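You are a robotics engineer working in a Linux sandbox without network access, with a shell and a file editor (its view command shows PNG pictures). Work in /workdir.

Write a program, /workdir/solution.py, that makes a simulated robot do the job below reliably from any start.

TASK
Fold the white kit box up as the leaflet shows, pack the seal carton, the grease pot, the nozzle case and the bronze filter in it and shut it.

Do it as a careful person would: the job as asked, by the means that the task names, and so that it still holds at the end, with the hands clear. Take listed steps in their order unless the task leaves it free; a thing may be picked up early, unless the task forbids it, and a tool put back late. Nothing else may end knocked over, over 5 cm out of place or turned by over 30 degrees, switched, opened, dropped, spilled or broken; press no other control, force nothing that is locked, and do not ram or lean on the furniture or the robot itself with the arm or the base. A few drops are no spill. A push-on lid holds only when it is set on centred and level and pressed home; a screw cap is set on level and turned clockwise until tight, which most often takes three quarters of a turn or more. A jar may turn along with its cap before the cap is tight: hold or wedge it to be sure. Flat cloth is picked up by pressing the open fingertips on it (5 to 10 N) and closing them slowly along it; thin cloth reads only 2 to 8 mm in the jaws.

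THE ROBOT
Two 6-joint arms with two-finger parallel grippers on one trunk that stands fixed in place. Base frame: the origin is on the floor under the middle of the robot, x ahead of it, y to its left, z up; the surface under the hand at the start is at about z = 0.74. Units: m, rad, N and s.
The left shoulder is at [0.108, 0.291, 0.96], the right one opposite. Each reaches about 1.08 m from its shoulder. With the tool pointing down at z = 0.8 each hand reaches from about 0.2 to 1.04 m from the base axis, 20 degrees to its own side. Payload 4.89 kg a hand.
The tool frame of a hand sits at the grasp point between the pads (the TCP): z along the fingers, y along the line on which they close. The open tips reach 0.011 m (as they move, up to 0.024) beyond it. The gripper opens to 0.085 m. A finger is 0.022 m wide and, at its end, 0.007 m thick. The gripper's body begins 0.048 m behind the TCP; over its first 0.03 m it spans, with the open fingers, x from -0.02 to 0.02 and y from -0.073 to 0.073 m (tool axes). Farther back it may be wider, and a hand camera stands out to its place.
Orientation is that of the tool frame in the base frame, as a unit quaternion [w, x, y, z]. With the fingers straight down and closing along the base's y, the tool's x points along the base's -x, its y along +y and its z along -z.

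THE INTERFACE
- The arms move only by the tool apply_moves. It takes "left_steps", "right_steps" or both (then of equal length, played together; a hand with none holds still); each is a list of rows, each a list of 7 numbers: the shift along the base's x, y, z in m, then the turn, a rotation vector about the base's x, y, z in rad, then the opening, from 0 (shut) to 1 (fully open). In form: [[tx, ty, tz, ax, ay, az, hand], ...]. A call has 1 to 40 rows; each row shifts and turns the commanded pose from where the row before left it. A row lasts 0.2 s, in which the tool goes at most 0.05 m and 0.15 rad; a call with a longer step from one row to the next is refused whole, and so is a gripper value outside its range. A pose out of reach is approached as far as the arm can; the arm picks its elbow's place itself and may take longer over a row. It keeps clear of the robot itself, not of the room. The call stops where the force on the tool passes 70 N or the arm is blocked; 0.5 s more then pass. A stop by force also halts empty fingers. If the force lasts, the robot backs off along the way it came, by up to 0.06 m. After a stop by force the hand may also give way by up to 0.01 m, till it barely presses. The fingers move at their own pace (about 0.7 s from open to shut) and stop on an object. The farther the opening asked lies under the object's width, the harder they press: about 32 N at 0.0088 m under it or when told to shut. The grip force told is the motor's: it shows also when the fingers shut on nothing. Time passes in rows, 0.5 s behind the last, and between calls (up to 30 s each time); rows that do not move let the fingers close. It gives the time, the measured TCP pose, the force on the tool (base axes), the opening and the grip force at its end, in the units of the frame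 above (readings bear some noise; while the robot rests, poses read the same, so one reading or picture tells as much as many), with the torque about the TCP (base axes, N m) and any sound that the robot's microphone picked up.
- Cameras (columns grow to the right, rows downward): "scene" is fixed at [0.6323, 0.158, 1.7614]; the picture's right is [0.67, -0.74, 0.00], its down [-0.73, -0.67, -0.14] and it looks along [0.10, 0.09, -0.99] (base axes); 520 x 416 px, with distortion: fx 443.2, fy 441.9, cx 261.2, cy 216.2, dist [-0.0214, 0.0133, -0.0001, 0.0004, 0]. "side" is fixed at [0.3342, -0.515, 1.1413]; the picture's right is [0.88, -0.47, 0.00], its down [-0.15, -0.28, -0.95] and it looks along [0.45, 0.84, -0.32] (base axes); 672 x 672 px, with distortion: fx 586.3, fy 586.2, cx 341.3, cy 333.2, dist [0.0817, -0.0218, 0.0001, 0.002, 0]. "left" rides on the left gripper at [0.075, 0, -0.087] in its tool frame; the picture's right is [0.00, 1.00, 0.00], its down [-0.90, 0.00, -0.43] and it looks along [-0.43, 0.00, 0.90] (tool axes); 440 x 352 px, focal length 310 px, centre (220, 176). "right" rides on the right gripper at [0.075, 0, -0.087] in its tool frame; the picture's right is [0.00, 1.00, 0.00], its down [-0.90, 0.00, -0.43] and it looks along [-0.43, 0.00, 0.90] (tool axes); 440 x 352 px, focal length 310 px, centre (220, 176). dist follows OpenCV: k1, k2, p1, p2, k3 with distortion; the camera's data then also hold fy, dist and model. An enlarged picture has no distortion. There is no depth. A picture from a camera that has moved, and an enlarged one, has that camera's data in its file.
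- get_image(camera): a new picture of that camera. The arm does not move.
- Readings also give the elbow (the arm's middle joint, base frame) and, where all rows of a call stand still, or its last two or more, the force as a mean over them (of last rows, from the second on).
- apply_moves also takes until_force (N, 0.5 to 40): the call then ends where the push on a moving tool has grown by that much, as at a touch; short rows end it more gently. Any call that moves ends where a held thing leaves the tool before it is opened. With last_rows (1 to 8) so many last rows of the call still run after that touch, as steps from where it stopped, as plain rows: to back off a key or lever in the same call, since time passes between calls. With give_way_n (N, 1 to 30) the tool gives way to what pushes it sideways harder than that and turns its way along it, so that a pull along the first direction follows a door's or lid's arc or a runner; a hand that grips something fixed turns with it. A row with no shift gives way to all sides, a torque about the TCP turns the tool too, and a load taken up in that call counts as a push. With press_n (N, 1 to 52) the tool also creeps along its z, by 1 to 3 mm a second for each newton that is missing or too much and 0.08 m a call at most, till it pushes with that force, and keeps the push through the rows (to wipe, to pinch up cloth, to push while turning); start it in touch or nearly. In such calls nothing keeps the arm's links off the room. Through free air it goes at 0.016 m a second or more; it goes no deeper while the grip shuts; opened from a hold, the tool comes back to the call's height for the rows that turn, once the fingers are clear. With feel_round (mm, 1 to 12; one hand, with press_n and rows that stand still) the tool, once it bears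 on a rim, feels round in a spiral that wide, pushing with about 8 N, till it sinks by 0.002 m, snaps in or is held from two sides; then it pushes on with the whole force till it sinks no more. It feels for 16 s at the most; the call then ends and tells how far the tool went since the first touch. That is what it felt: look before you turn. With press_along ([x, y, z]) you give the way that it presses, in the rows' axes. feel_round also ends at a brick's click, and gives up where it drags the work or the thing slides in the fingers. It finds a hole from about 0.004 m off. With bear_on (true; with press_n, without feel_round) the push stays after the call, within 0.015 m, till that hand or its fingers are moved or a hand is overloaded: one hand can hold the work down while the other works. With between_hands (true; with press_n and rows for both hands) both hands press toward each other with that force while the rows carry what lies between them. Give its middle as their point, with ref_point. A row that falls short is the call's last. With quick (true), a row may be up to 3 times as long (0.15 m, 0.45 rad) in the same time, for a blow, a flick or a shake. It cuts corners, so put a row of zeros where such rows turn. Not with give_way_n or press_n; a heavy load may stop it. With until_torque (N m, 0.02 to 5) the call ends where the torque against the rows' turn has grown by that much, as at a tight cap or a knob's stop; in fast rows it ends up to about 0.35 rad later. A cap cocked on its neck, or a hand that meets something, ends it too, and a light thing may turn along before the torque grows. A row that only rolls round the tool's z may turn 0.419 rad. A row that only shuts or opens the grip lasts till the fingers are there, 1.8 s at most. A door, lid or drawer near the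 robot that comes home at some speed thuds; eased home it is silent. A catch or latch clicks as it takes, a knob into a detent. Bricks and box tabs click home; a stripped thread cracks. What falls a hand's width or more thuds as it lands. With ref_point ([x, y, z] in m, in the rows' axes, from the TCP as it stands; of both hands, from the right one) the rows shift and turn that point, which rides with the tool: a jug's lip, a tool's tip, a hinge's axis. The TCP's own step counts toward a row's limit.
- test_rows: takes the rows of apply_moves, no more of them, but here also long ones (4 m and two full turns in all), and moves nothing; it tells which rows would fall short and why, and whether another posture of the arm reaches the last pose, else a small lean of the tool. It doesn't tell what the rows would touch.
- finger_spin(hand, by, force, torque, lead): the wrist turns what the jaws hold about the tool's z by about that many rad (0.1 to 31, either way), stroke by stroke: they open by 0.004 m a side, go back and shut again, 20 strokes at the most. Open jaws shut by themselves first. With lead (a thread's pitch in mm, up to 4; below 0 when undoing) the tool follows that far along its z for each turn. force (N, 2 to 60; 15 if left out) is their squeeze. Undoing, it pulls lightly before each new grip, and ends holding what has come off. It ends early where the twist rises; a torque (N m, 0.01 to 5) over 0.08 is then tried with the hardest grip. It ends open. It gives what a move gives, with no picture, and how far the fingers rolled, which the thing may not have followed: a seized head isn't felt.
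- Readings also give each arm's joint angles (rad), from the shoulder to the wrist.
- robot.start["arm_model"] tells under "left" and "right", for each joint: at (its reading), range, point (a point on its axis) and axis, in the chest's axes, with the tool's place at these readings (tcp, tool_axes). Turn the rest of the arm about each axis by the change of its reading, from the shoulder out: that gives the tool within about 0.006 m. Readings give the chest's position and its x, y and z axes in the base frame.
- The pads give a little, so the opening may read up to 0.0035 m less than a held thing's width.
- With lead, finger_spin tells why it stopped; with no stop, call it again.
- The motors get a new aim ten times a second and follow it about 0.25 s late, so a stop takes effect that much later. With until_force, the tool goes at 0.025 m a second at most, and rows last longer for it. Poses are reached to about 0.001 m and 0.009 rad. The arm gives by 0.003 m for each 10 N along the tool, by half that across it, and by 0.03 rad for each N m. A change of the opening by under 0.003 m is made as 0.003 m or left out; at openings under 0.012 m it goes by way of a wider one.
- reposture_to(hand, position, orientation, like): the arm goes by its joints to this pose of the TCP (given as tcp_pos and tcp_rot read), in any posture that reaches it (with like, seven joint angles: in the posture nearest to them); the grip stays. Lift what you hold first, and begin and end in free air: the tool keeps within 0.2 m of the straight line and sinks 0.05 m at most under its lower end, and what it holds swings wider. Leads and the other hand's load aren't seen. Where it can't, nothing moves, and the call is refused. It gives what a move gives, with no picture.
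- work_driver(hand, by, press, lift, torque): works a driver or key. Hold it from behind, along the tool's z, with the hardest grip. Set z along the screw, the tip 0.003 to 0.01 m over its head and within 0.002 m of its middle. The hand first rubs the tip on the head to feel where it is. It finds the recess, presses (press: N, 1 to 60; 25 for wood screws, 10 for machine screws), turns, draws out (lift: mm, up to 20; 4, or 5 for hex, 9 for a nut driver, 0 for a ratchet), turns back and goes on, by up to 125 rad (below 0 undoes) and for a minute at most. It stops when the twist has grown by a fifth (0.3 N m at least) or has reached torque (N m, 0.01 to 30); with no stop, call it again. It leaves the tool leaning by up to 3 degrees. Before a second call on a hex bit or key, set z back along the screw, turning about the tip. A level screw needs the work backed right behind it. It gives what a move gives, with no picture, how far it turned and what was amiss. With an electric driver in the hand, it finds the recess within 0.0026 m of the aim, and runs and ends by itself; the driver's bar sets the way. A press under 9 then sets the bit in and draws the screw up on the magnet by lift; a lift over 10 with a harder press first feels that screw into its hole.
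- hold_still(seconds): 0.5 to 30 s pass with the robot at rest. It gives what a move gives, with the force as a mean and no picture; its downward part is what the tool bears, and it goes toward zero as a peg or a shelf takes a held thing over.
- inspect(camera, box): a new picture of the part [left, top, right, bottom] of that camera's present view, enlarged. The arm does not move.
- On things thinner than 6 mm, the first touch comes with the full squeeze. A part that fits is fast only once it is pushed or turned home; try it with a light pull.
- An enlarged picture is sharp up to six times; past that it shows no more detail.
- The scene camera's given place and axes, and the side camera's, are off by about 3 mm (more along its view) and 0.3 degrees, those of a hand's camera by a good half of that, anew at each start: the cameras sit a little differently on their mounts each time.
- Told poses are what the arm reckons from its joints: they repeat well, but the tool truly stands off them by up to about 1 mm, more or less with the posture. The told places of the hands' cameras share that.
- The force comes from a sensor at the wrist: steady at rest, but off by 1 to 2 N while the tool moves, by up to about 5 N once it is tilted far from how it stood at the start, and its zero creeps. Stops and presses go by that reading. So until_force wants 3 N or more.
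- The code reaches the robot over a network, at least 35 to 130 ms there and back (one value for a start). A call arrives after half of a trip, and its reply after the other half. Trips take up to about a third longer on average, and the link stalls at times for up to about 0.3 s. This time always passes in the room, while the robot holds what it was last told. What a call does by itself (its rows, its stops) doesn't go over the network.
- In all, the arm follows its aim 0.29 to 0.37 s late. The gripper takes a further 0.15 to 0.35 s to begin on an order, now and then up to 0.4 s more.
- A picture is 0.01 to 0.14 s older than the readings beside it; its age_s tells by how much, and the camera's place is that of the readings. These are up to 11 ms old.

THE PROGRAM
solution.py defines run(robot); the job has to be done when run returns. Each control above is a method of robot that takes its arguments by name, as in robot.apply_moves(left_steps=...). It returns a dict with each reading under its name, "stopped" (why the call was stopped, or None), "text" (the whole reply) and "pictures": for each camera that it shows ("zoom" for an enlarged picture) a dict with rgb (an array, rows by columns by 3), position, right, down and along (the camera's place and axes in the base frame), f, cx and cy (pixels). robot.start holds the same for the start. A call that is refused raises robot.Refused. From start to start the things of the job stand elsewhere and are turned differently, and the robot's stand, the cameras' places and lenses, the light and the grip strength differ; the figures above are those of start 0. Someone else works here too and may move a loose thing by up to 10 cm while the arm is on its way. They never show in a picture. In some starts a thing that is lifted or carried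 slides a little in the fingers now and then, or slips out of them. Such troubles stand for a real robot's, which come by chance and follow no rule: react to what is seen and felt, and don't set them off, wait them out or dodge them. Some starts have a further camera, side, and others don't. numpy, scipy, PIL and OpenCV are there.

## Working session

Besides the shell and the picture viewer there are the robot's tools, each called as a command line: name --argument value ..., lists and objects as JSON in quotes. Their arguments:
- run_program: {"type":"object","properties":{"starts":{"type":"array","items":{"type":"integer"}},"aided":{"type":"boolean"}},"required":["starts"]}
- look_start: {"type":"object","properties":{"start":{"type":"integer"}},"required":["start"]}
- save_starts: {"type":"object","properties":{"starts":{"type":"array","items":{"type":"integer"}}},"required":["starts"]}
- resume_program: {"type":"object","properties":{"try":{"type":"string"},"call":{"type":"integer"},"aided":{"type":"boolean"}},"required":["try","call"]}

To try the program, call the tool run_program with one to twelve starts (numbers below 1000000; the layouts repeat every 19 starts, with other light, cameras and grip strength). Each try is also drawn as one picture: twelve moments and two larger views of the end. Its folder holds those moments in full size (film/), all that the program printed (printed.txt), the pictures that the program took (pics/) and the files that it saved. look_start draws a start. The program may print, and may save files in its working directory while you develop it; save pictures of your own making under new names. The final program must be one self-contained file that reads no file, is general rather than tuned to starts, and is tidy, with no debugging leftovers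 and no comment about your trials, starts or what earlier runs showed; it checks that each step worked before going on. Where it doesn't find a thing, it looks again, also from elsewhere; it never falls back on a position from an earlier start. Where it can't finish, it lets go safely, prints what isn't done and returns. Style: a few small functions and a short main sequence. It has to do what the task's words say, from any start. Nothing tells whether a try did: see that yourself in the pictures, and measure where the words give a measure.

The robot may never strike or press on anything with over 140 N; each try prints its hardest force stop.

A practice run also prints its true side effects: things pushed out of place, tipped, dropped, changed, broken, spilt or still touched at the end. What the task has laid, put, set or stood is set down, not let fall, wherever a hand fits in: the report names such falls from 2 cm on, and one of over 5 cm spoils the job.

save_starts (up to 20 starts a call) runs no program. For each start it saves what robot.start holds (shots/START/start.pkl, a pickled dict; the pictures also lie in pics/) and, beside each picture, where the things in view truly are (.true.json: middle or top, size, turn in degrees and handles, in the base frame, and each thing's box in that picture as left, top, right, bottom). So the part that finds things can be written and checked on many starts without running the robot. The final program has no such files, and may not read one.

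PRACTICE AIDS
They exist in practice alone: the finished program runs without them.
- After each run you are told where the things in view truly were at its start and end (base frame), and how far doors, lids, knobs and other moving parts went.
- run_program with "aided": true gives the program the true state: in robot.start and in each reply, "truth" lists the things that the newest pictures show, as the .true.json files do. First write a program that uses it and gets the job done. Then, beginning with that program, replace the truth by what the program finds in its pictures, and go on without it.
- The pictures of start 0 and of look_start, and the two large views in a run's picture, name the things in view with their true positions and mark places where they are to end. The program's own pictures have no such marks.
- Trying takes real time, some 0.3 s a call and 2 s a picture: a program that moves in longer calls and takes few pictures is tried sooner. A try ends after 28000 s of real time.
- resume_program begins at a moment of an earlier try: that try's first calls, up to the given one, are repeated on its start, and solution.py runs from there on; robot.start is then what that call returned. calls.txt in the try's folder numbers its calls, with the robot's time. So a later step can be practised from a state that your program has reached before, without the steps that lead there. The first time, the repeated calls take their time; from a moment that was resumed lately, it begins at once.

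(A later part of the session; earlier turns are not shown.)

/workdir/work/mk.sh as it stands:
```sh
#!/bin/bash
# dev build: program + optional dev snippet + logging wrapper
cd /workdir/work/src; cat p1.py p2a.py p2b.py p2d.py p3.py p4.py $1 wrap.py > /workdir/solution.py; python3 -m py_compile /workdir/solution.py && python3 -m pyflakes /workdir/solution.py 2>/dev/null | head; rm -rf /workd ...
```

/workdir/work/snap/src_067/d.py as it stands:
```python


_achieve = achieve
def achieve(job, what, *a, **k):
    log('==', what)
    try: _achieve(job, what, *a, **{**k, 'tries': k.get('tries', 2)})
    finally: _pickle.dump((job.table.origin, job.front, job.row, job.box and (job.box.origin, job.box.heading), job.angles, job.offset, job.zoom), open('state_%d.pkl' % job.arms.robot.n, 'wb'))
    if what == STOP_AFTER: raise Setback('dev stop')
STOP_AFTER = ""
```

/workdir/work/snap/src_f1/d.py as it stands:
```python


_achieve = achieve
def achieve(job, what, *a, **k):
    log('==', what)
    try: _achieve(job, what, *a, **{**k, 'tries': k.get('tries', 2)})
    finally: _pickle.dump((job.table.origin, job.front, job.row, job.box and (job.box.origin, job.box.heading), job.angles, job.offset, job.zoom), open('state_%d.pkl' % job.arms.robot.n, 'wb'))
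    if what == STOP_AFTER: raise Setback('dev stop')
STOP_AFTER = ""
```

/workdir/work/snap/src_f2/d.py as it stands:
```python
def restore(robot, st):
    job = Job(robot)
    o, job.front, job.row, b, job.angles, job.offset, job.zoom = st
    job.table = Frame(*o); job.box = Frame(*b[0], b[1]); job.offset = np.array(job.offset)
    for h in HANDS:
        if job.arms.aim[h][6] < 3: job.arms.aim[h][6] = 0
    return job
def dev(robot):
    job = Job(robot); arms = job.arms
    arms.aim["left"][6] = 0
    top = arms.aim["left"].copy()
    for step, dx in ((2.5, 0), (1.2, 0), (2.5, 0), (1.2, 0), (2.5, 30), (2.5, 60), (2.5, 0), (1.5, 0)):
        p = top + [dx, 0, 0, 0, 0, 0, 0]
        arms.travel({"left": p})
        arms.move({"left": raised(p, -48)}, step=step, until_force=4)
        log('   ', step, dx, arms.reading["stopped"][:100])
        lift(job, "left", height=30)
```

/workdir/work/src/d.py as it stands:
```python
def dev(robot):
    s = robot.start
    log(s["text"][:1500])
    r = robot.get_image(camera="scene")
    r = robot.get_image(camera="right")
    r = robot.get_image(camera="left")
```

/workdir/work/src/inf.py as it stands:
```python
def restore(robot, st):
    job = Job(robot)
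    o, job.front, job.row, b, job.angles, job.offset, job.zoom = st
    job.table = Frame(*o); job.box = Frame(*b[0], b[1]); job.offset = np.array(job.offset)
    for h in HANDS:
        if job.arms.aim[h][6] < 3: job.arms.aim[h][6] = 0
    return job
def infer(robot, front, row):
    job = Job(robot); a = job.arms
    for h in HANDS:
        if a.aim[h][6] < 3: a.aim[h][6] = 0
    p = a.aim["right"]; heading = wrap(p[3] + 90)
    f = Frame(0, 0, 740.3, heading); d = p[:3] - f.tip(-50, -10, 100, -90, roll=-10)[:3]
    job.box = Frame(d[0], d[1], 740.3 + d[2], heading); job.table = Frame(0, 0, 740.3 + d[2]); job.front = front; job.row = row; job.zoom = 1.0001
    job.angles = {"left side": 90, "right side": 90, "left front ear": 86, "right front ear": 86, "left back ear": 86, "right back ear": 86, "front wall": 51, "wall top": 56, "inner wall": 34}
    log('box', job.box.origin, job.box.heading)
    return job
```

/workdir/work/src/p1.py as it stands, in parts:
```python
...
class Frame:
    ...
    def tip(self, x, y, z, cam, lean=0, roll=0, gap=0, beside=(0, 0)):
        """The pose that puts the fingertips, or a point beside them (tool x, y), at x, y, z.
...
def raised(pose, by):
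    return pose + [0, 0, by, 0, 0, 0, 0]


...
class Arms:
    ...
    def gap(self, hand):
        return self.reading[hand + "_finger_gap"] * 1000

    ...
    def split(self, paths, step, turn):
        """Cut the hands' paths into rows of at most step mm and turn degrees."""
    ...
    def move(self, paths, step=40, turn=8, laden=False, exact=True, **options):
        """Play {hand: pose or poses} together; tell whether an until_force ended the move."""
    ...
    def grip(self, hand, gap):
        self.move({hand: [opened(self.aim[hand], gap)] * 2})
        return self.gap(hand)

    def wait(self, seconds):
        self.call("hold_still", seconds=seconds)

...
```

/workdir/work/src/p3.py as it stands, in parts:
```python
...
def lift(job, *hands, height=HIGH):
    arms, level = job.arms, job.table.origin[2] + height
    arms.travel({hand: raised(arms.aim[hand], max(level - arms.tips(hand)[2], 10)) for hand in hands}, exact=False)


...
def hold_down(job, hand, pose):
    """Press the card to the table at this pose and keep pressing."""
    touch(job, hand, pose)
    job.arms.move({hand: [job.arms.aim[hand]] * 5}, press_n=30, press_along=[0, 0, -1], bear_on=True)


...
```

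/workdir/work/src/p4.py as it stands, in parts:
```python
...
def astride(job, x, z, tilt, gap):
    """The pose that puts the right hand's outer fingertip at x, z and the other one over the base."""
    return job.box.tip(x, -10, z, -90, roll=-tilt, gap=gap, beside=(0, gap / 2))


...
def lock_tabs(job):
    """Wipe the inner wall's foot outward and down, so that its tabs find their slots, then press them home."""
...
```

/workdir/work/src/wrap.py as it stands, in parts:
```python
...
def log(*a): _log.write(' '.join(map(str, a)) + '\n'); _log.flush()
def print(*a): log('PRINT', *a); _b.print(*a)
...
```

resume_program --try "084_start1000" --call 229 --aided true

```text
start 1000: the program ran to its end; ended at 544 s after 3 calls; force stops 0; side effects: kit box is still touched; kit box front is still touched; kit box roll is still touched; kit box inner is still touched; picture: runs/087_start1000/film.png
truly, at the start (base frame, m): white kit box middle [0.605, 0.115, 0.742], turned -83.0 degrees; seal carton middle [0.507, 0.319, 0.749], turned -40.0 degrees; white kit box inside top [0.607, 0.115, 0.743], turned -83.0 degrees; grease pot middle [0.563, 0.433, 0.75], turned 145.0 degrees; nozzle case middle [0.623, -0.034, 0.749], turned 20.0 degrees; bronze filter middle [0.437, 0.051, 0.753], turned -130.0 degrees; blue flush bottle middle [0.453, -0.074, 0.782], turned 22.0 degrees; white kit box right front ear middle [0.526, -0.003, 0.742], turned to -0.0 degrees (shut 90.0, open 0.0); green primer bottle middle [0.453, -0.132, 0.777], turned 22.0 degrees; white kit box right side middle [0.618, 0.008, 0.742], turned to 0.0 degrees (shut 90.0, open 0.0); yellow oil bottle middle [0.453, -0.19, 0.779], turned 22.0 degrees; black caddy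 middle [0.635, -0.19, 0.753], turned 0.0 degrees; white kit box front wall middle [0.515, 0.104, 0.742], turned to -0.0 degrees (shut 90.0, open 0.0); white kit box wall top middle [0.491, 0.102, 0.742], turned to -0.0 degrees (shut 90.0, open 0.0); white kit box right back ear middle [0.708, 0.019, 0.741], turned to 0.0 degrees (shut 90.0, open 0.0); white kit box inner wall middle [0.466, 0.099, 0.741], turned to -0.0 degrees (shut 90.0, open 0.0)
truly, at the end (base frame, m): white kit box middle [0.49, 0.162, 0.749], turned -91.0 degrees; seal carton middle [0.442, 0.459, 0.749], turned 90.0 degrees; white kit box inside top [0.491, 0.162, 0.75], turned -91.0 degrees; nozzle case middle [0.714, 0.458, 0.749], turned -90.0 degrees; bronze filter middle [0.639, 0.463, 0.751], turned -28.0 degrees; white kit box inner wall middle [0.431, 0.163, 0.777], turned to 131.0 degrees (shut 90.0, open 0.0); white kit box front wall middle [0.418, 0.163, 0.763], turned to 87.5 degrees (shut 90.0, open 0.0); white kit box wall top middle [0.415, 0.163, 0.788], turned to 9.2 degrees (shut 90.0, open 0.0); white kit box right front ear middle [0.421, 0.103, 0.763], turned to 89.4 degrees (shut 90.0, open 0.0); white kit box left back ear middle [0.555, 0.223, 0.777], turned to 87.6 degrees (shut 90.0, open 0.0); white kit box left front ear middle [0.423, 0.222, 0.763], turned to 89.4 degrees (shut 90.0, open 0.0); white kit box back wall middle [0.58, 0.161, 0.757], turned to -1.0 degrees (shut 90.0, open 0.0); white kit box right back ear middle [0.554, 0.099, 0.777], turned to 86.7 degrees (shut 90.0, open 0.0); white kit box left side middle [0.489, 0.249, 0.77], turned to 89.3 degrees (shut 90.0, open 0.0); white kit box right side middle [0.487, 0.075, 0.77], turned to 89.3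 degrees (shut 90.0, open 0.0); white kit box lid middle [0.665, 0.16, 0.764], turned to -0.3 degrees (shut 90.0, open 0.0)
truly, parts that move: white kit box right front ear turns from 90 (shut) to 0 (open) degrees: -0 at the start, -0 to 89.5 on the way, 89.4 at the end; white kit box right side turns from 90 (shut) to 0 (open) degrees: 0 at the start, 0 to 89.4 on the way, 89.3 at the end; white kit box front wall turns from 90 (shut) to 0 (open) degrees: -0 at the start, -0 to 88.2 on the way, 87.5 at the end; white kit box wall top turns from 90 (shut) to 0 (open) degrees: -0 at the start, -0 to 93 on the way, 9.2 at the end; white kit box right back ear turns from 90 (shut) to 0 (open) degrees: 0 at the start, 0 to 87.1 on the way, 86.7 at the end; white kit box inner wall turns from 90 (shut) to 0 (open) degrees: -0 at the start, -0 to 131 on the way, 131 at the end; white kit box left back ear turns from 90 (shut) to 0 (open) degrees: 87.9 at the start, 87.6 to 87.9 on the way, 87.6 at the end; white kit box back wall turns from 90 (shut) to 0 (open) degrees: 0.2 at the start, -1 to 0.7 on the way, -1 at the end
```

resume_program --try "084_start1000" --call 235 --aided true

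```text
start 1000: the program ran to its end; ended at 557 s after 3 calls; force stops 1, the hardest at 78 N; side effects: kit box front is still touched; kit box inner is still touched; kit box left side is still touched; picture: runs/088_start1000/film.png
truly, at the start (base frame, m): white kit box middle [0.605, 0.115, 0.742], turned -83.0 degrees; seal carton middle [0.507, 0.319, 0.749], turned -40.0 degrees; white kit box inside top [0.607, 0.115, 0.743], turned -83.0 degrees; grease pot middle [0.563, 0.433, 0.75], turned 145.0 degrees; nozzle case middle [0.623, -0.034, 0.749], turned 20.0 degrees; bronze filter middle [0.437, 0.051, 0.753], turned -130.0 degrees; blue flush bottle middle [0.453, -0.074, 0.782], turned 22.0 degrees; white kit box right front ear middle [0.526, -0.003, 0.742], turned to -0.0 degrees (shut 90.0, open 0.0); green primer bottle middle [0.453, -0.132, 0.777], turned 22.0 degrees; white kit box right side middle [0.618, 0.008, 0.742], turned to 0.0 degrees (shut 90.0, open 0.0); yellow oil bottle middle [0.453, -0.19, 0.779], turned 22.0 degrees; black caddy middle [0.635, -0.19, 0.753], turned 0.0 degrees; white kit box front wall middle [0.515, 0.104, 0.742], turned to -0.0 degrees (shut 90.0, open 0.0); white kit box wall top middle [0.491, 0.102, 0.742], turned to -0.0 degrees (shut 90.0, open 0.0); white kit box right back ear middle [0.708, 0.019, 0.741], turned to 0.0 degrees (shut 90.0, open 0.0); white kit box inner wall middle [0.466, 0.099, 0.741], turned to -0.0 degrees (shut 90.0, open 0.0)
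truly, at the end (base frame, m): white kit box middle [0.51, 0.022, 0.889], turned -121.0 degrees; seal carton middle [0.442, 0.459, 0.749], turned 90.0 degrees; white kit box inside top [0.512, 0.021, 0.89], turned -121.0 degrees; grease pot middle [0.563, 0.433, 0.75], turned 145.0 degrees; nozzle case middle [0.714, 0.458, 0.749], turned -90.0 degrees; bronze filter middle [0.639, 0.463, 0.751], turned -28.0 degrees; white kit box right front ear middle [0.427, 0.009, 0.925], turned to 89.9 degrees (shut 90.0, open 0.0); white kit box left front ear middle [0.487, 0.11, 0.9], turned to 89.9 degrees (shut 90.0, open 0.0); white kit box inner wall middle [0.46, 0.058, 0.915], turned to 120.2 degrees (shut 90.0, open 0.0); white kit box front wall middle [0.454, 0.061, 0.912], turned to 90.6 degrees (shut 90.0, open 0.0); white kit box wall top middle [0.46, 0.063, 0.934], turned to 59.2 degrees (shut 90.0, open 0.0); white kit box right side middle [0.469, -0.048, 0.928], turned to 88.7 degrees (shut 90.0, open 0.0); white kit box left side middle [0.557, 0.099, 0.892], turned to 87.5 degrees (shut 90.0, open 0.0); white kit box right back ear middle [0.539, -0.062, 0.922], turned to 86.0 degrees (shut 90.0, open 0.0); white kit box left back ear middle [0.602, 0.043, 0.896], turned to 86.7 degrees (shut 90.0, open 0.0); white kit box back wall middle [0.588, -0.026, 0.887], turned to -1.4 degrees (shut 90.0, open 0.0)
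truly, parts that move: white kit box right front ear turns from 90 (shut) to 0 (open) degrees: -0 at the start, -0 to 89.9 on the way, 89.9 at the end; white kit box right side turns from 90 (shut) to 0 (open) degrees: 0 at the start, 0 to 89.4 on the way, 88.7 at the end; white kit box front wall turns from 90 (shut) to 0 (open) degrees: -0 at the start, -0 to 90.6 on the way, 90.6 at the end; white kit box wall top turns from 90 (shut) to 0 (open) degrees: -0 at the start, -0 to 59.2 on the way, 59.2 at the end; white kit box right back ear turns from 90 (shut) to 0 (open) degrees: 0 at the start, 0 to 86.7 on the way, 86 at the end; white kit box inner wall turns from 90 (shut) to 0 (open) degrees: -0 at the start, -0 to 138.4 on the way, 120.2 at the end; white kit box left back ear turns from 90 (shut) to 0 (open) degrees: 87.6 at the start, 86.7 to 87.6 on the way, 86.7 at the end; white kit box left front ear turns from 90 (shut) to 0 (open) degrees: 89.4 at the start, 89.1 to 89.9 on the way, 89.9 at the end
```

```bash
cd /workdir; head -30 runs/087_start1000/log.txt | cut -c1-200; ls runs/087_start1000/pics runs/088_start1000/pics; python3 -c "
from PIL import Image
import glob
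ims=[]
for r in ('087','088'):
    for c in ('scene','right','left'):
        f=sorted(glob.glob(f'runs/{r}_start1000/pics/*_{c}.png'))[-1]; ims.append(Image.open(f).convert('RGB').resize((440,352)))
W=Image.new('RGB',(1320,704))
for i,m in enumerate(ims): W.paste(m,((i%3)*440,(i//3)*352))
W.save('work/v.png')"
```

```text
time_s: 543.5
left_tcp_pos: [0.5264, 0.1764, 0.7991]
left_tcp_rot: [0.099, 0.894, 0.365, -0.241]
left_ft_force: [1.3, 0.2, 0.5]
left_ft_torque: [0.0, 0.15, -0.04]
left_finger_gap: 0.0
left_grip_force: 26.5
left_joint angles: [0.044, 0.494, 0.0, 1.906, 2.021, 1.194, -2.396]
left_elbow: [0.2611, 0.404, 1.3342]
right_tcp_pos: [0.4306, 0.1544, 0.769]
right_tcp_rot: [0.0, -0.703, 0.711, 0.001]
right_ft_force: [0.4, 0.2, 3.1]
right_ft_torque: [-0.04, -0.01, 0.02]
right_finger_gap: 0.0332
right_grip_force: 30.8
right_joint angles: [0.799, 0.728, 0.0, 1.59, 2.318, 1.567, -0.759]
right_elbow: [0.2519, -0.212, 1.2769]
left joints allow a turn about the tool's z of: [0.524, -5.411]
chest position: [-0.0, 0.0002, 0.96]
chest axes: [[1.0, 0.0, 0.0], [0.0, 1.0, 0.0], [0.0, 0.0, 1.0]]
1 0s dev<_run_module_as_main PIC0 scene | IW=130.8 FW=87.5 WT=9.3 RFE=89 LBE=88 BW=-1 RBE=87 LS=89 RS=89 box=(490,162,-1,t6) carton=(442,459,9,y90,t0) case=(714,458,9,y-90,t0) filter=(639,463,11,y-28,
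2 0s dev<_run_module_as_main PIC1 right | IW=130.9
3 0s dev<_run_module_as_main PIC2 left | WT=9.2 LFE=89
runs/087_start1000/pics:
275_scene.json
275_scene.png
276_right.json
276_right.png
277_left.json
277_left.png

runs/088_start1000/pics:
283_scene.json
283_scene.png
284_right.json
284_right.png
285_left.json
285_left.png
```

View /workdir/work/v.png

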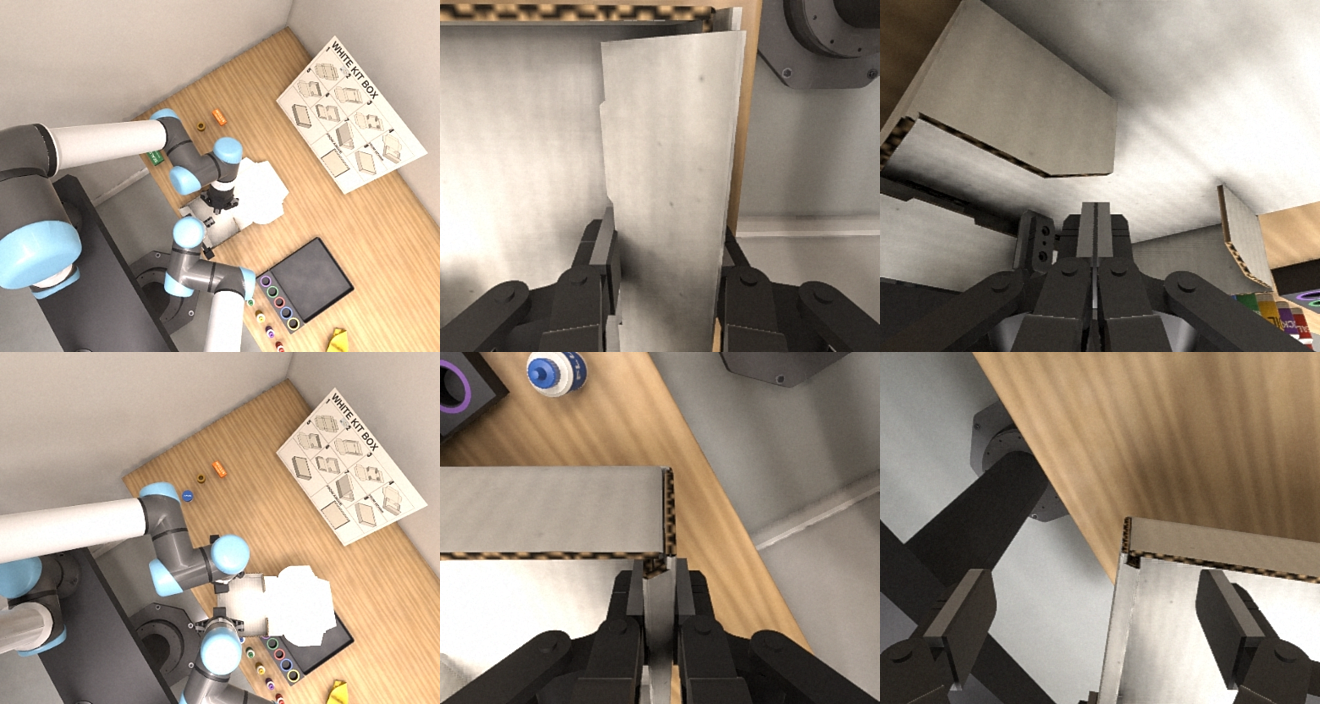

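```bash
cd /workdir/work; (cat src/inf.py; cat <<'E'
def dev(robot):
    job = infer(robot, 394, 458); arms = job.arms
    def trial(name, x, z, tilt):
        log("TRIAL", name, x, z, tilt)
        arms.move({"right": [astride(job, -106, 90, tilt, 68)] * 3 + [astride(job, -106, 30, tilt, 68)]}, step=20)
        for way in [(-88, 34, tilt, 68), (x - 1, z, tilt, 55), (x, z, tilt, 48), (x, z, tilt, 45), (x, z, tilt, 40)]:
            arms.move({"right": [astride(job, *way)] * 3}, step=8)
            if arms.gap("right") > way[3] + 1.5: log("CAUGHT"); break
        arms.move({"right": [astride(job, x, z, tilt, 68)] * 4 + [astride(job, -106, 30, tilt, 68), astride(job, -106, 90, tilt, 68)]}, step=20)
    for a in [(-68, 39, 33), (-68, 36, 33), (-68, 33, 33), (-68, 30, 33), (-67, 38, 25), (-67, 35, 25), (-71, 40, 25), (-71, 38, 25)]:
        trial("", *a)
E
) > src/d.py; ./mk.sh d.py
```

```text
(no output)
```

resume_program --try "084_start1000" --call 212 --aided true

```text
start 1000: the program ran to its end; ended at 610 s after 54 calls; force stops 0; side effects: kit box is still touched; picture: runs/089_start1000/film.png
truly, at the start (base frame, m): white kit box middle [0.605, 0.115, 0.742], turned -83.0 degrees; seal carton middle [0.507, 0.319, 0.749], turned -40.0 degrees; white kit box inside top [0.607, 0.115, 0.743], turned -83.0 degrees; grease pot middle [0.563, 0.433, 0.75], turned 145.0 degrees; nozzle case middle [0.623, -0.034, 0.749], turned 20.0 degrees; bronze filter middle [0.437, 0.051, 0.753], turned -130.0 degrees; blue flush bottle middle [0.453, -0.074, 0.782], turned 22.0 degrees; white kit box right front ear middle [0.526, -0.003, 0.742], turned to -0.0 degrees (shut 90.0, open 0.0); green primer bottle middle [0.453, -0.132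, 0.777], turned 22.0 degrees; white kit box right side middle [0.618, 0.008, 0.742], turned to 0.0 degrees (shut 90.0, open 0.0); yellow oil bottle middle [0.453, -0.19, 0.779], turned 22.0 degrees; black caddy middle [0.635, -0.19, 0.753], turned 0.0 degrees; white kit box front wall middle [0.515, 0.104, 0.742], turned to -0.0 degrees (shut 90.0, open 0.0); white kit box wall top middle [0.491, 0.102, 0.742], turned to -0.0 degrees (shut 90.0, open 0.0); white kit box right back ear middle [0.708, 0.019, 0.741], turned to 0.0 degrees (shut 90.0, open 0.0); white kit box inner wall middle [0.466, 0.099, 0.741], turned to -0.0 degrees (shut 90.0, open 0.0)
truly, at the end (base frame, m): white kit box middle [0.501, 0.162, 0.741], turned -90.0 degrees; seal carton middle [0.442, 0.459, 0.749], turned 90.0 degrees; white kit box inside top [0.502, 0.162, 0.743], turned -90.0 degrees; grease pot middle [0.563, 0.433, 0.75], turned 145.0 degrees; nozzle case middle [0.714, 0.458, 0.749], turned -90.0 degrees; bronze filter middle [0.639, 0.463, 0.751], turned -28.0 degrees; white kit box left back ear middle [0.568, 0.224, 0.764], turned to 87.8 degrees (shut 90.0, open 0.0); white kit box inner wall middle [0.417, 0.162, 0.798], turned to 35.4 degrees (shut 90.0, open 0.0); white kit box back wall middle [0.591, 0.161, 0.741], turned to 0.2 degrees (shut 90.0, open 0.0); white kit box left side middle [0.501, 0.249, 0.763], turned to 87.8 degrees (shut 90.0, open 0.0); white kit box wall top middle [0.404, 0.162, 0.778], turned to 41.8 degrees (shut 90.0, open 0.0); white kit box right back ear middle [0.567, 0.097, 0.765], turned to 87.0 degrees (shut 90.0, open 0.0); white kit box front wall middle [0.418, 0.162, 0.758], turned to 50.0 degrees (shut 90.0, open 0.0);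 white kit box left front ear middle [0.434, 0.222, 0.764], turned to 87.6 degrees (shut 90.0, open 0.0); white kit box right side middle [0.5, 0.073, 0.763], turned to 85.2 degrees (shut 90.0, open 0.0); white kit box right front ear middle [0.433, 0.101, 0.765], turned to 86.2 degrees (shut 90.0, open 0.0)
truly, parts that move: white kit box right front ear turns from 90 (shut) to 0 (open) degrees: -0 at the start, -0 to 89.2 on the way, 86.2 at the end; white kit box right side turns from 90 (shut) to 0 (open) degrees: 0 at the start, 0 to 87.6 on the way, 85.2 at the end; white kit box front wall turns from 90 (shut) to 0 (open) degrees: -0 at the start, -0 to 87 on the way, 50 at the end; white kit box wall top turns from 90 (shut) to 0 (open) degrees: -0 at the start, -0 to 55 on the way, 41.8 at the end; white kit box right back ear turns from 90 (shut) to 0 (open) degrees: 0 at the start, 0 to 87.1 on the way, 87 at the end; white kit box inner wall turns from 90 (shut) to 0 (open) degrees: -0 at the start, -0 to 54.3 on the way, 35.4 at the end; white kit box left back ear turns from 90 (shut) to 0 (open) degrees: 87.9 at the start, 87.8 to 87.9 on the way, 87.8 at the end; white kit box back wall turns from 90 (shut) to 0 (open) degrees: 0.2 at the start, 0.2 to 0.2 on the way, 0.2 at the end
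```

```bash
cd /workdir; cut -c1-170 runs/089_start1000/log.txt | sed 's/trial<dev<_run_module_as_main//' | awk '/TRIAL|CAUGHT|PRINT|g(40|4[1-9]|55)/' | cut -c1-120
```

```text
TRIAL  -68 39 33
3 520s  R(-51 -7 54.4)F(-3 1 -0)g55.5 | WT=52.7 RS=87 FW=83.6 RFE=89
4 522s  R(-52 -7 52.9)F(-2 1 1)g48.7 | FW=85.4
5 523s  R(-53 -7 51.7)F(-3 -1 1)g45.3 | FW=85.7
6 524s  R(-55 -7 50.3)F(-2 1 1)g40.3 | 
TRIAL  -68 36 33
11 533s  R(-52 -7 49.4)F(-2 0 2)g48.0 | FW=84.4
12 535s  R(-54 -7 48.8)F(-2 1 -1)g45.6 | FW=84.5
13 536s  R(-55 -7 47.5)F(-3 1 1)g40.9 | FW=84.7
TRIAL  -68 33 33
17 544s  R(-52 -7 48.8)F(-4 -0 2)g55.2 | WT=52.3 RS=86 FW=80.4 RFE=88
18 545s  R(-54 -7 46.8)F(-3 1 1)g48.4 | FW=82.3 RFE=89
19 547s  R(-54 -7 46.0)F(-3 -0 1)g45.9 | FW=82.9
20 548s  R(-57 -8 44.2)F(-2 -0 0)g40.0 | FW=82.6
TRIAL  -68 30 33
24 556s  R(-52 -7 45.9)F(-4 0 2)g55.5 | IW=35.0 FW=79.5 RFE=88
25 557s  R(-54 -8 43.8)F(-3 2 2)g48.7 | IW=35.4 WT=52.7 FW=80.9
26 558s  R(-54 -8 42.2)F(-4 1 1)g43.1 | WT=53.0 FW=84.0 RFE=89
TRIAL  -67 38 25
32 569s  R(-51 -8 48.5)F(-2 0 -0)g48.4 | FW=85.5
33 570s  R(-53 -7 48.0)F(-2 2 -0)g45.6 | FW=84.9
34 572s  R(-54 -8 46.9)F(-2 1 1)g40.9 | FW=85.2
TRIAL  -67 35 25
38 580s  R(-49 -8 46.9)F(-4 1 2)g55.5 | IW=35.1 FW=83.6 RFE=89
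39 581s  R(-51 -8 45.7)F(-3 0 1)g48.7 | FW=84.9
40 583s  R(-52 -8 44.5)F(-3 0 -1)g43.1 | WT=52.6 FW=87.0
41 585s  R(-57 -8 44.4)F(-6 1 1)g48.0 | IW=54.3 WT=39.3 FW=75.3 RFE=88
CAUGHT
TRIAL  -71 40 25
45 594s  R(-53 -8 51.8)F(-3 -0 -1)g55.2 | WT=41.9 RS=85 FW=78.7 RFE=88
46 595s  R(-55 -7 50.8)F(-2 1 -0)g48.4 | WT=42.3 FW=79.6
47 597s  R(-57 -7 50.4)F(-3 -1 1)g48.4 | IW=38.4 FW=77.2
CAUGHT
TRIAL  -71 38 25
51 604s  R(-53 -7 49.7)F(-3 0 1)g55.5 | IW=35.3 WT=41.9 FW=77.4 RFE=88
52 606s  R(-55 -8 48.6)F(-3 -0 0)g48.7 | WT=42.1 FW=78.6
53 607s  R(-57 -7 48.1)F(-3 1 1)g48.4 | IW=38.9 WT=41.9 FW=76.0
CAUGHT
```

```bash
cd /workdir; cat > work/sq.py <<'E'
import re,sys,glob
for f in sorted(glob.glob('/workdir/runs/0[5-9]*/log.txt')):
    if len(sys.argv)>1 and not any(a in f for a in sys.argv[1:]): continue
    st={}; out=[]
    for l in open(f):
        for k,v in re.findall(r'\b(FW|WT|IW)=(-?[\d.]+)',l): st[k]=float(v)
        m=re.search(r',t(\d+)\)',l.split('box=')[1]) if 'box=' in l else None
        if m: st['t']=m[1]
        if 'squeeze_front' in l and ' R(' in l and 'lift' not in l:
            g=re.search(r'R\(.*?\)g([\d.]+)',l)[1]
            out.append('%.0f:%.0f/%.0f%s'%(float(g),st.get('WT',0),st.get('WT',0)+st.get('IW',0)+st.get('FW',0),'t'+st['t'] if st.get('t','0')!='0' else ''))
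    if len(out)>=14: print(f.split('/')[3][:12].replace('_start',' '),' '.join(out[3:4]+out[6:14]))
E
python3 work/sq.py | tail -60
```

```text
057 19 46:22/169 39:40/209 34:55/228 35:57/226 34:62/232 27:65/241t1 21:67/251t1 21:67/250t1 16:71/260t1
057 22 41:57/169 38:87/214 34:94/228 34:96/233 28:96/241t1 24:95/247t1 20:84/253t1 13:71/264t1 9:71/270
059 19 40:59/171 37:81/216 34:93/231 34:97/238 25:86/246t1 22:86/250t1 22:86/250t1 18:78/257t1 9:78/271
059 35 40:58/172 36:85/214 34:94/231 34:97/237 28:88/241t1 22:88/250t1 23:88/249t1 18:78/257t1 14:71/263t1
062 26 48:50/166 42:62/206 35:62/224 34:65/231 34:78/237 28:80/241t2 24:81/248t2 19:81/255t1 15:73/261t2
062 35 40:57/171 37:80/214 34:90/230 34:96/236 28:95/242t1 24:95/247t1 20:83/253t1 11:70/268t1 9:71/270t1
063 32 48:49/165 44:61/202 35:49/222 33:68/236 33:70/236 25:76/246t1 24:76/247t2 13:71/263t1 14:71/263
064 20 40:55/169 39:81/212 34:88/230 34:95/239 26:93/244t1 24:93/247t1 18:80/256t1 10:77/269 9:78/270
064 21 39:56/167 36:89/212 33:95/227 34:97/234 28:97/241t1 22:89/250 19:82/253 14:72/262 9:71/270
064 24 41:54/169 36:76/214 33:86/232 33:94/239 25:91/246t1 23:88/250t1 17:78/269 17:78/269 11:79/268
064 29 40:54/170 37:80/212 34:86/227 34:93/235 27:91/242t1 23:88/249t1 19:81/255t1 10:77/269 9:78/270
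067 23 40:55/169 37:84/215 34:92/229 34:96/237 28:95/242t1 24:95/247t1 20:83/253t1 12:71/266t1 9:71/271
067 27 40:55/170 38:83/215 35:91/230 35:94/235 26:89/245t1 22:79/249t1 18:79/257 10:77/270 9:77/270
067 28 40:51/169 38:76/210 35:83/228 35:90/238 26:83/244t1 26:83/244t1 22:84/249t1 18:76/258t1 11:71/268t1
067 31 48:45/164 45:65/200 37:57/221 32:73/234 32:75/234 28:78/240t1 22:82/250 18:80/255 14:77/269
067 33 40:54/170 38:81/213 34:88/228 34:93/236 25:89/246t1 27:89/242t1 22:87/251t1 18:78/257t1 10:76/269
067 34 49:50/166 44:69/203 37:68/222 34:82/232 34:83/233 29:84/239t1 23:87/249t1 21:85/252t1 16:75/260t1
074 989 40:54/170 37:76/215 34:84/231 34:92/239 28:65/239t2 28:66/239t2 23:74/248t1 17:77/259t1 13:71/264t1
081 989 40:53/198 36:59/215 33:64/231 34:66/235 26:66/242t2 22:66/250t1 16:69/259t1 11:71/267t1 9:70/270
085 100 40:53/168 37:80/212 34:90/230 34:97/238 28:86/242t1 22:88/251t1 18:80/256t1 10:78/268 9:80/270
085 100 40:56/168 37:82/214 34:90/230 34:97/237 28:66/238t2 24:70/246t2 18:77/257t2 18:77/257t2 16:74/259t2
085 100 40:57/166 38:86/210 34:93/227 34:97/235 27:97/242 24:97/247 20:87/251 18:80/255 18:80/256
086 100 46:28/169 39:71/198 36:75/216 34:84/232 34:93/240 28:88/241t1 22:88/251t1 18:79/256t1 9:73/270
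```

```bash
cd /workdir/work; cat > src/sq2.py <<'E'
def sq2(job, lifted):
    arms = job.arms
    holder = job.box.tip(22, 5, 8, 45, 30)
    arms.move({"right": [astride(job, -106, 90, 33, 68)] * 5 + [astride(job, -106, 30, 33, 68)]}, step=20)
    for way in [(-88, 34, 33, 68), (-69, 39, 33, 55), (-68, 39, 33, 38), (-70, 36, 15, 38), (-71, 30, 10, 38),
                (-71, 22, 6, 33), (-71, 16, 3, 28), (-71, 12, 0, 22)]:
        arms.move({"right": [astride(job, *way)] * 3}, step=8)
    if lifted: lift(job, "left", height=90)
    for way in [(-71, 9, 0, 17), (-71, 7, 0, 11)]:
        arms.move({"right": [astride(job, *way)] * 4})
    for _ in range(6):
        if arms.grip("right", 0) < 12: break
        arms.wait(4)
    arms.move({"right": raised(arms.aim["right"], -4)}, step=2)
    if lifted: hold_down(job, "left", holder)
    arms.grip("right", 33)
    lock_tabs(job)
E
(cat src/inf.py src/sq2.py; cat <<'E'
def dev(robot):
    job = infer(robot, 496, 408); sq2(job, False)
E
) > src/d.py; ./mk.sh d.py; cat > l2 <<'E'
#!/bin/bash
for r in "$@"; do echo "-- $r"; cut -c1-200 /workdir/runs/$r*/log.txt | sed 's/<dev//; s/<_run_module_as_main//; s/<sq2//; s/[LR][BF]E=[0-9]* *//g; s/[LR]S=[0-9]* *//g; s/carton=.*//; s/stopped in row//' | cut -c1-${W:-140}; done
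E
chmod +x l2
```

```text
(no output)
```

resume_program --try "085_start1008" --call 221 --aided true

```text
start 1008: the program ran to its end; ended at 603 s after 30 calls; force stops 0; side effects: none; picture: runs/090_start1008/film.png
truly, at the start (base frame, m): white kit box middle [0.673, 0.153, 0.741], turned -117.0 degrees; seal carton middle [0.888, 0.272, 0.749], turned 16.0 degrees; white kit box inside top [0.674, 0.153, 0.743], turned -117.0 degrees; grease pot middle [0.634, 0.423, 0.75], turned 2.0 degrees; nozzle case middle [0.572, -0.04, 0.749], turned -50.0 degrees; bronze filter middle [0.679, -0.049, 0.751], turned -1.0 degrees; blue flush bottle middle [0.553, -0.124, 0.782], turned 22.0 degrees; green primer bottle middle [0.553, -0.182, 0.777], turned 22.0 degrees; white kit box left front ear middle [0.638, 0.292, 0.741], turned to -0.0 degrees (shut 90.0, open 0.0); yellow oil bottle middle [0.553, -0.24, 0.779], turned 22.0 degrees; white kit box right side middle [0.624, 0.057, 0.741], turned to 0.0 degrees (shut 90.0, open 0.0); white kit box right front ear middle [0.541, 0.098, 0.741], turned to -0.0 degrees (shut 90.0, open 0.0); white kit box right back ear middle [0.705, 0.017, 0.741], turned to 0.0 degrees (shut 90.0, open 0.0); white kit box inner wall middle [0.547, 0.216, 0.741], turned to 0.0 degrees (shut 90.0, open 0.0); white kit box wall top middle [0.569, 0.205, 0.741], turned to -0.0 degrees (shut 90.0, open 0.0); white kit box front wall middle [0.592, 0.194, 0.741], turned to -0.0 degrees (shut 90.0, open 0.0)
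truly, at the end (base frame, m): white kit box middle [0.585, 0.163, 0.741], turned -90.0 degrees; seal carton middle [0.546, 0.407, 0.749], turned 90.0 degrees; white kit box inside top [0.587, 0.163, 0.743], turned -90.0 degrees; grease pot middle [0.634, 0.423, 0.75], turned 2.0 degrees; nozzle case middle [0.715, 0.408, 0.749], turned -89.0 degrees; bronze filter middle [0.794, 0.412, 0.751], turned 44.0 degrees; white kit box wall top middle [0.519, 0.163, 0.785], turned to 84.6 degrees (shut 90.0, open 0.0); white kit box inner wall middle [0.523, 0.163, 0.764], turned to 94.4 degrees (shut 90.0, open 0.0); white kit box front wall middle [0.516, 0.163, 0.763], turned to 89.3 degrees (shut 90.0, open 0.0); white kit box right front ear middle [0.519, 0.103, 0.763], turned to 89.5 degrees (shut 90.0, open 0.0); white kit box left front ear middle [0.519, 0.222, 0.763], turned to 89.5 degrees (shut 90.0, open 0.0); white kit box right side middle [0.585, 0.076, 0.763], turned to 89.5 degrees (shut 90.0, open 0.0); white kit box left side middle [0.585, 0.249, 0.763], turned to 89.6 degrees (shut 90.0, open 0.0); white kit box left back ear middle [0.653, 0.225, 0.763], turned to 86.3 degrees (shut 90.0, open 0.0); white kit box right back ear middle [0.652, 0.1, 0.763], turned to 88.0 degrees (shut 90.0, open 0.0); white kit box back wall middle [0.676, 0.162, 0.742], turned to 0.1 degrees (shut 90.0, open 0.0)
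truly, parts that move: white kit box left front ear turns from 90 (shut) to 0 (open) degrees: -0 at the start, -45 to 167.6 on the way, 89.5 at the end; white kit box right side turns from 90 (shut) to 0 (open) degrees: 0 at the start, 0 to 147 on the way, 89.5 at the end; white kit box right front ear turns from 90 (shut) to 0 (open) degrees: -0 at the start, -29.7 to 170.8 on the way, 89.5 at the end; white kit box right back ear turns from 90 (shut) to 0 (open) degrees: 0 at the start, -29.7 to 171 on the way, 88 at the end; white kit box inner wall turns from 90 (shut) to 0 (open) degrees: 0 at the start, -0.3 to 107.7 on the way, 94.4 at the end; white kit box wall top turns from 90 (shut) to 0 (open) degrees: -0 at the start, -0.8 to 98 on the way, 84.6 at the end; white kit box front wall turns from 90 (shut) to 0 (open) degrees: -0 at the start, -0.1 to 89.8 on the way, 89.3 at the end; white kit box left side turns from 90 (shut) to 0 (open) degrees: 0 at the start, 0 to 150.6 on the way, 89.6 at the end
```

resume_program --try "084_start1000" --call 212 --aided true

```text
start 1000: the program ran to its end; ended at 565 s after 21 calls; force stops 0; side effects: none; picture: runs/091_start1000/film.png
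truly, at the start (base frame, m): white kit box middle [0.605, 0.115, 0.742], turned -83.0 degrees; seal carton middle [0.507, 0.319, 0.749], turned -40.0 degrees; white kit box inside top [0.607, 0.115, 0.743], turned -83.0 degrees; grease pot middle [0.563, 0.433, 0.75], turned 145.0 degrees; nozzle case middle [0.623, -0.034, 0.749], turned 20.0 degrees; bronze filter middle [0.437, 0.051, 0.753], turned -130.0 degrees; blue flush bottle middle [0.453, -0.074, 0.782], turned 22.0 degrees; white kit box right front ear middle [0.526, -0.003, 0.742], turned to -0.0 degrees (shut 90.0, open 0.0); green primer bottle middle [0.453, -0.132, 0.777], turned 22.0 degrees; white kit box right side middle [0.618, 0.008, 0.742], turned to 0.0 degrees (shut 90.0, open 0.0); yellow oil bottle middle [0.453, -0.19, 0.779], turned 22.0 degrees; black caddy middle [0.635, -0.19, 0.753], turned 0.0 degrees; white kit box front wall middle [0.515, 0.104, 0.742], turned to -0.0 degrees (shut 90.0, open 0.0); white kit box wall top middle [0.491, 0.102, 0.742], turned to -0.0 degrees (shut 90.0, open 0.0); white kit box right back ear middle [0.708, 0.019, 0.741], turned to 0.0 degrees (shut 90.0, open 0.0); white kit box inner wall middle [0.466, 0.099, 0.741], turned to -0.0 degrees (shut 90.0, open 0.0)
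truly, at the end (base frame, m): white kit box middle [0.497, 0.162, 0.741], turned -91.0 degrees; seal carton middle [0.442, 0.459, 0.749], turned 90.0 degrees; white kit box inside top [0.499, 0.162, 0.743], turned -91.0 degrees; nozzle case middle [0.714, 0.458, 0.749], turned -90.0 degrees; bronze filter middle [0.639, 0.463, 0.751], turned -28.0 degrees; white kit box wall top middle [0.431, 0.163, 0.785], turned to 89.7 degrees (shut 90.0, open 0.0); white kit box inner wall middle [0.435, 0.163, 0.763], turned to 89.3 degrees (shut 90.0, open 0.0); white kit box front wall middle [0.428, 0.163, 0.763], turned to 89.3 degrees (shut 90.0, open 0.0); white kit box left side middle [0.499, 0.249, 0.763], turned to 89.2 degrees (shut 90.0, open 0.0); white kit box right side middle [0.496, 0.075, 0.763], turned to 89.2 degrees (shut 90.0, open 0.0); white kit box left back ear middle [0.565, 0.224, 0.763], turned to 87.9 degrees (shut 90.0, open 0.0); white kit box right back ear middle [0.563, 0.099, 0.763], turned to 87.0 degrees (shut 90.0, open 0.0); white kit box back wall middle [0.588, 0.161, 0.742], turned to 0.1 degrees (shut 90.0, open 0.0); white kit box left lid wing middle [0.678, 0.257, 0.742], turned to 0.0 degrees (shut 90.0, open 0.0); blue flush bottle middle [0.453, -0.074, 0.782], turned 22.0 degrees; white kit box lid middle [0.673, 0.159, 0.742], turned to -0.1 degrees (shut 90.0, open 0.0)
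truly, parts that move: white kit box right front ear turns from 90 (shut) to 0 (open) degrees: -0 at the start, -0 to 89.6 on the way, 89.5 at the end; white kit box right side turns from 90 (shut) to 0 (open) degrees: 0 at the start, 0 to 89.3 on the way, 89.2 at the end; white kit box front wall turns from 90 (shut) to 0 (open) degrees: -0 at the start, -0 to 89.9 on the way, 89.3 at the end; white kit box wall top turns from 90 (shut) to 0 (open) degrees: -0 at the start, -0 to 91.9 on the way, 89.7 at the end; white kit box right back ear turns from 90 (shut) to 0 (open) degrees: 0 at the start, 0 to 87.1 on the way, 87 at the end; white kit box inner wall turns from 90 (shut) to 0 (open) degrees: -0 at the start, -0 to 108.5 on the way, 89.3 at the end; white kit box left back ear turns from 90 (shut) to 0 (open) degrees: 87.9 at the start, 87.9 to 87.9 on the way, 87.9 at the end; white kit box back wall turns from 90 (shut) to 0 (open) degrees: 0.2 at the start, 0.1 to 0.2 on the way, 0.1 at the end
```

```bash
cd /workdir/work; ./l2 090 091
```

```text
-- 090
box [583.78803684 160.67692713 741.66765238] 0.08132827522069874
1 531s sq2 R(-82 -11 50.7)F(1 -0 -1)g68.8 | IW=27.4 WT=56.4 FW=49.8 box=(588,162,0,t0) 
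2 533s sq2 R(-64 -11 54.1)F(-1 0 -1)g68.8 | FW=55.7
3 534s sq2 R(-50 -11 55.7)F(-2 -0 -2)g55.2 | WT=56.3 FW=83.9 
4 536s sq2 R(-57 -11 51.2)F(-1 -1 -1)g38.7 | FW=84.8
5 538s sq2 R(-56 -11 43.4)F(-1 2 -1)g38.7 | IW=29.5 WT=66.7 FW=82.4
6 539s sq2 R(-56 -12 36.3)F(1 0 1)g38.4 | IW=33.2 WT=77.3 FW=81.7
7 540s sq2 R(-58 -11 27.7)F(3 -2 5)g32.5 | IW=50.0 WT=79.3 FW=83.7
8 542s sq2 R(-60 -11 19.9)F(5 0 2)g29.1 | IW=59.6 WT=85.8 FW=87.1
9 543s sq2 R(-62 -11 15.1)F(5 1 1)g22.9 | IW=64.2 WT=94.6 FW=88.5 
10 545s sq2 R(-61 -11 14.7)F(13 0 8)g20.1 | IW=64.5 WT=94.4
11 546s sq2 R(-61 -11 14.9)F(17 1 12)g18.9 | IW=73.5 WT=88.4 FW=88.4 box=(587,162,0,t0)
12 547s grip R(-61 -11 15.0)F(17 1 11)g18.3 | IW=74.6 WT=87.7
13 552s wait | IW=77.8 WT=85.6
14 553s grip R(-62 -11 15.0)F(13 0 12)g18.0 | IW=78.6 WT=85.1
15 558s wait | IW=81.4 WT=83.3
16 559s grip R(-63 -11 15.1)F(13 0 10)g17.0 | IW=82.0 WT=82.9
17 563s wait | IW=84.5 WT=81.3 box=(586,162,0,t0)
18 564s grip R(-62 -11 15.1)F(11 0 11)g16.7 | IW=85.1 WT=81.0
19 569s wait | IW=87.2 WT=79.6 FW=88.5
20 570s grip R(-62 -11 15.1)F(10 -0 13)g16.1 | IW=87.7 WT=79.3
21 574s wait | IW=97.2 WT=73.8 FW=88.9
22 576s grip R(-64 -11 15.0)F(7 0 11)g12.4 | IW=103.5 WT=70.6 FW=89.3
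23 580s wait | IW=107.7 WT=72.6 FW=89.8 box=(586,163,0,t0)
24 581s sq2 R(-65 -12 14.6)F(2 -3 19)g9.3 | IW=107.1 WT=73.2
25 584s grip R(-65 -12 15.9)F(1 0 -0)g33.2 | IW=102.6 WT=76.2 FW=89.5
26 590s lock_tabs R(-70 -11 9.5)F(1 1 -1)g33.5 | IW=98.4 WT=80.6 FW=89.4 box=(585,162,0,t0) heard: click, click
27 592s travel<lift<lock_tabs L(22 4 70.6)F(0 1 -1)g0.0 R(-69 -11 81.5)F(1 0 -1)g33.5 | 
28 595s travel<lock_tabs L(59 199 122.2)F(-0 -0 -0)g0.0 R(-63 -2 71.2)F(2 0 -0)g0.0 | 
29 602s lock_tabs R(-63 -2 55.7)F(1 0 -1)g0.0 | IW=94.4 WT=84.6 FW=89.3 box=(585,163,0,t0)
30 603s travel<lift<lock_tabs R(-63 -2 122.4)F(1 0 -1)g0.0 | 
-- 091
box [496.13885629 163.82911121 740.56765238] -0.8138468205354457
1 517s sq2 R(-81 -7 48.2)F(-1 0 1)g67.9 | IW=35.2 WT=52.8 FW=49.4 box=(500,162,0,t0) 
2 519s sq2 R(-64 -8 53.2)F(-2 -0 1)g68.5 | FW=56.9 box=(500,162,-1,t0)
3 521s sq2 R(-50 -7 54.5)F(-3 1 1)g55.5 | WT=52.7 FW=83.8 box=(500,162,0,t0)
4 522s sq2 R(-56 -7 49.6)F(-2 1 -0)g38.1 | FW=85.4
5 524s sq2 R(-56 -7 42.1)F(-2 2 1)g38.1 | IW=38.1 WT=62.1 FW=83.2
6 525s sq2 R(-56 -7 34.4)F(-1 -0 2)g37.5 | IW=43.1 WT=72.2 FW=81.9
7 527s sq2 R(-59 -7 25.2)F(0 0 3)g32.9 | IW=54.0 WT=80.2 FW=85.1
8 528s sq2 R(-60 -7 18.9)F(2 0 3)g28.5 | IW=61.7 WT=86.5 FW=87.4
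9 530s sq2 R(-63 -7 14.6)F(5 1 4)g23.2 | IW=68.0 WT=91.9 FW=88.5 
10 531s sq2 R(-61 -8 14.2)F(12 1 9)g20.1 | IW=68.3 WT=91.7 box=(500,162,-1,t0)
11 533s sq2 R(-62 -8 14.6)F(13 1 15)g17.0 | IW=84.4 WT=81.5 FW=88.4 box=(499,162,-1,t0)
12 534s grip R(-62 -8 14.6)F(13 1 15)g16.7 | IW=85.3 WT=80.9
13 539s wait | IW=88.6 WT=78.8 FW=88.5
14 541s grip R(-66 -8 14.9)F(4 -4 18)g9.3 | IW=108.5 WT=71.7 FW=89.9
15 542s sq2 R(-66 -8 14.8)F(5 -3 22)g9.3 | IW=107.8 WT=72.4
16 544s grip R(-66 -8 16.1)F(-1 0 -0)g33.2 | IW=104.1 WT=74.6 FW=89.6
17 551s lock_tabs R(-70 -8 8.4)F(-0 0 -0)g33.2 | IW=98.0 WT=80.9 FW=89.4 box=(497,162,-1,t0) heard: click, click
18 552s travel<lift<lock_tabs L(21 6 70.5)F(0 0 0)g0.0 R(-69 -8 80.4)F(-1 1 -0)g33.2 | 
19 557s travel<lock_tabs L(59 202 120.0)F(0 -0 -0)g0.0 R(-65 2 70.1)F(-1 1 0)g0.0 | 
20 563s lock_tabs R(-62 2 54.7)F(-1 1 -0)g0.0 | IW=89.3 WT=89.7 FW=89.3
21 565s travel<lift<lock_tabs R(-62 1 121.1)F(-1 0 -0)g0.0 | 
```

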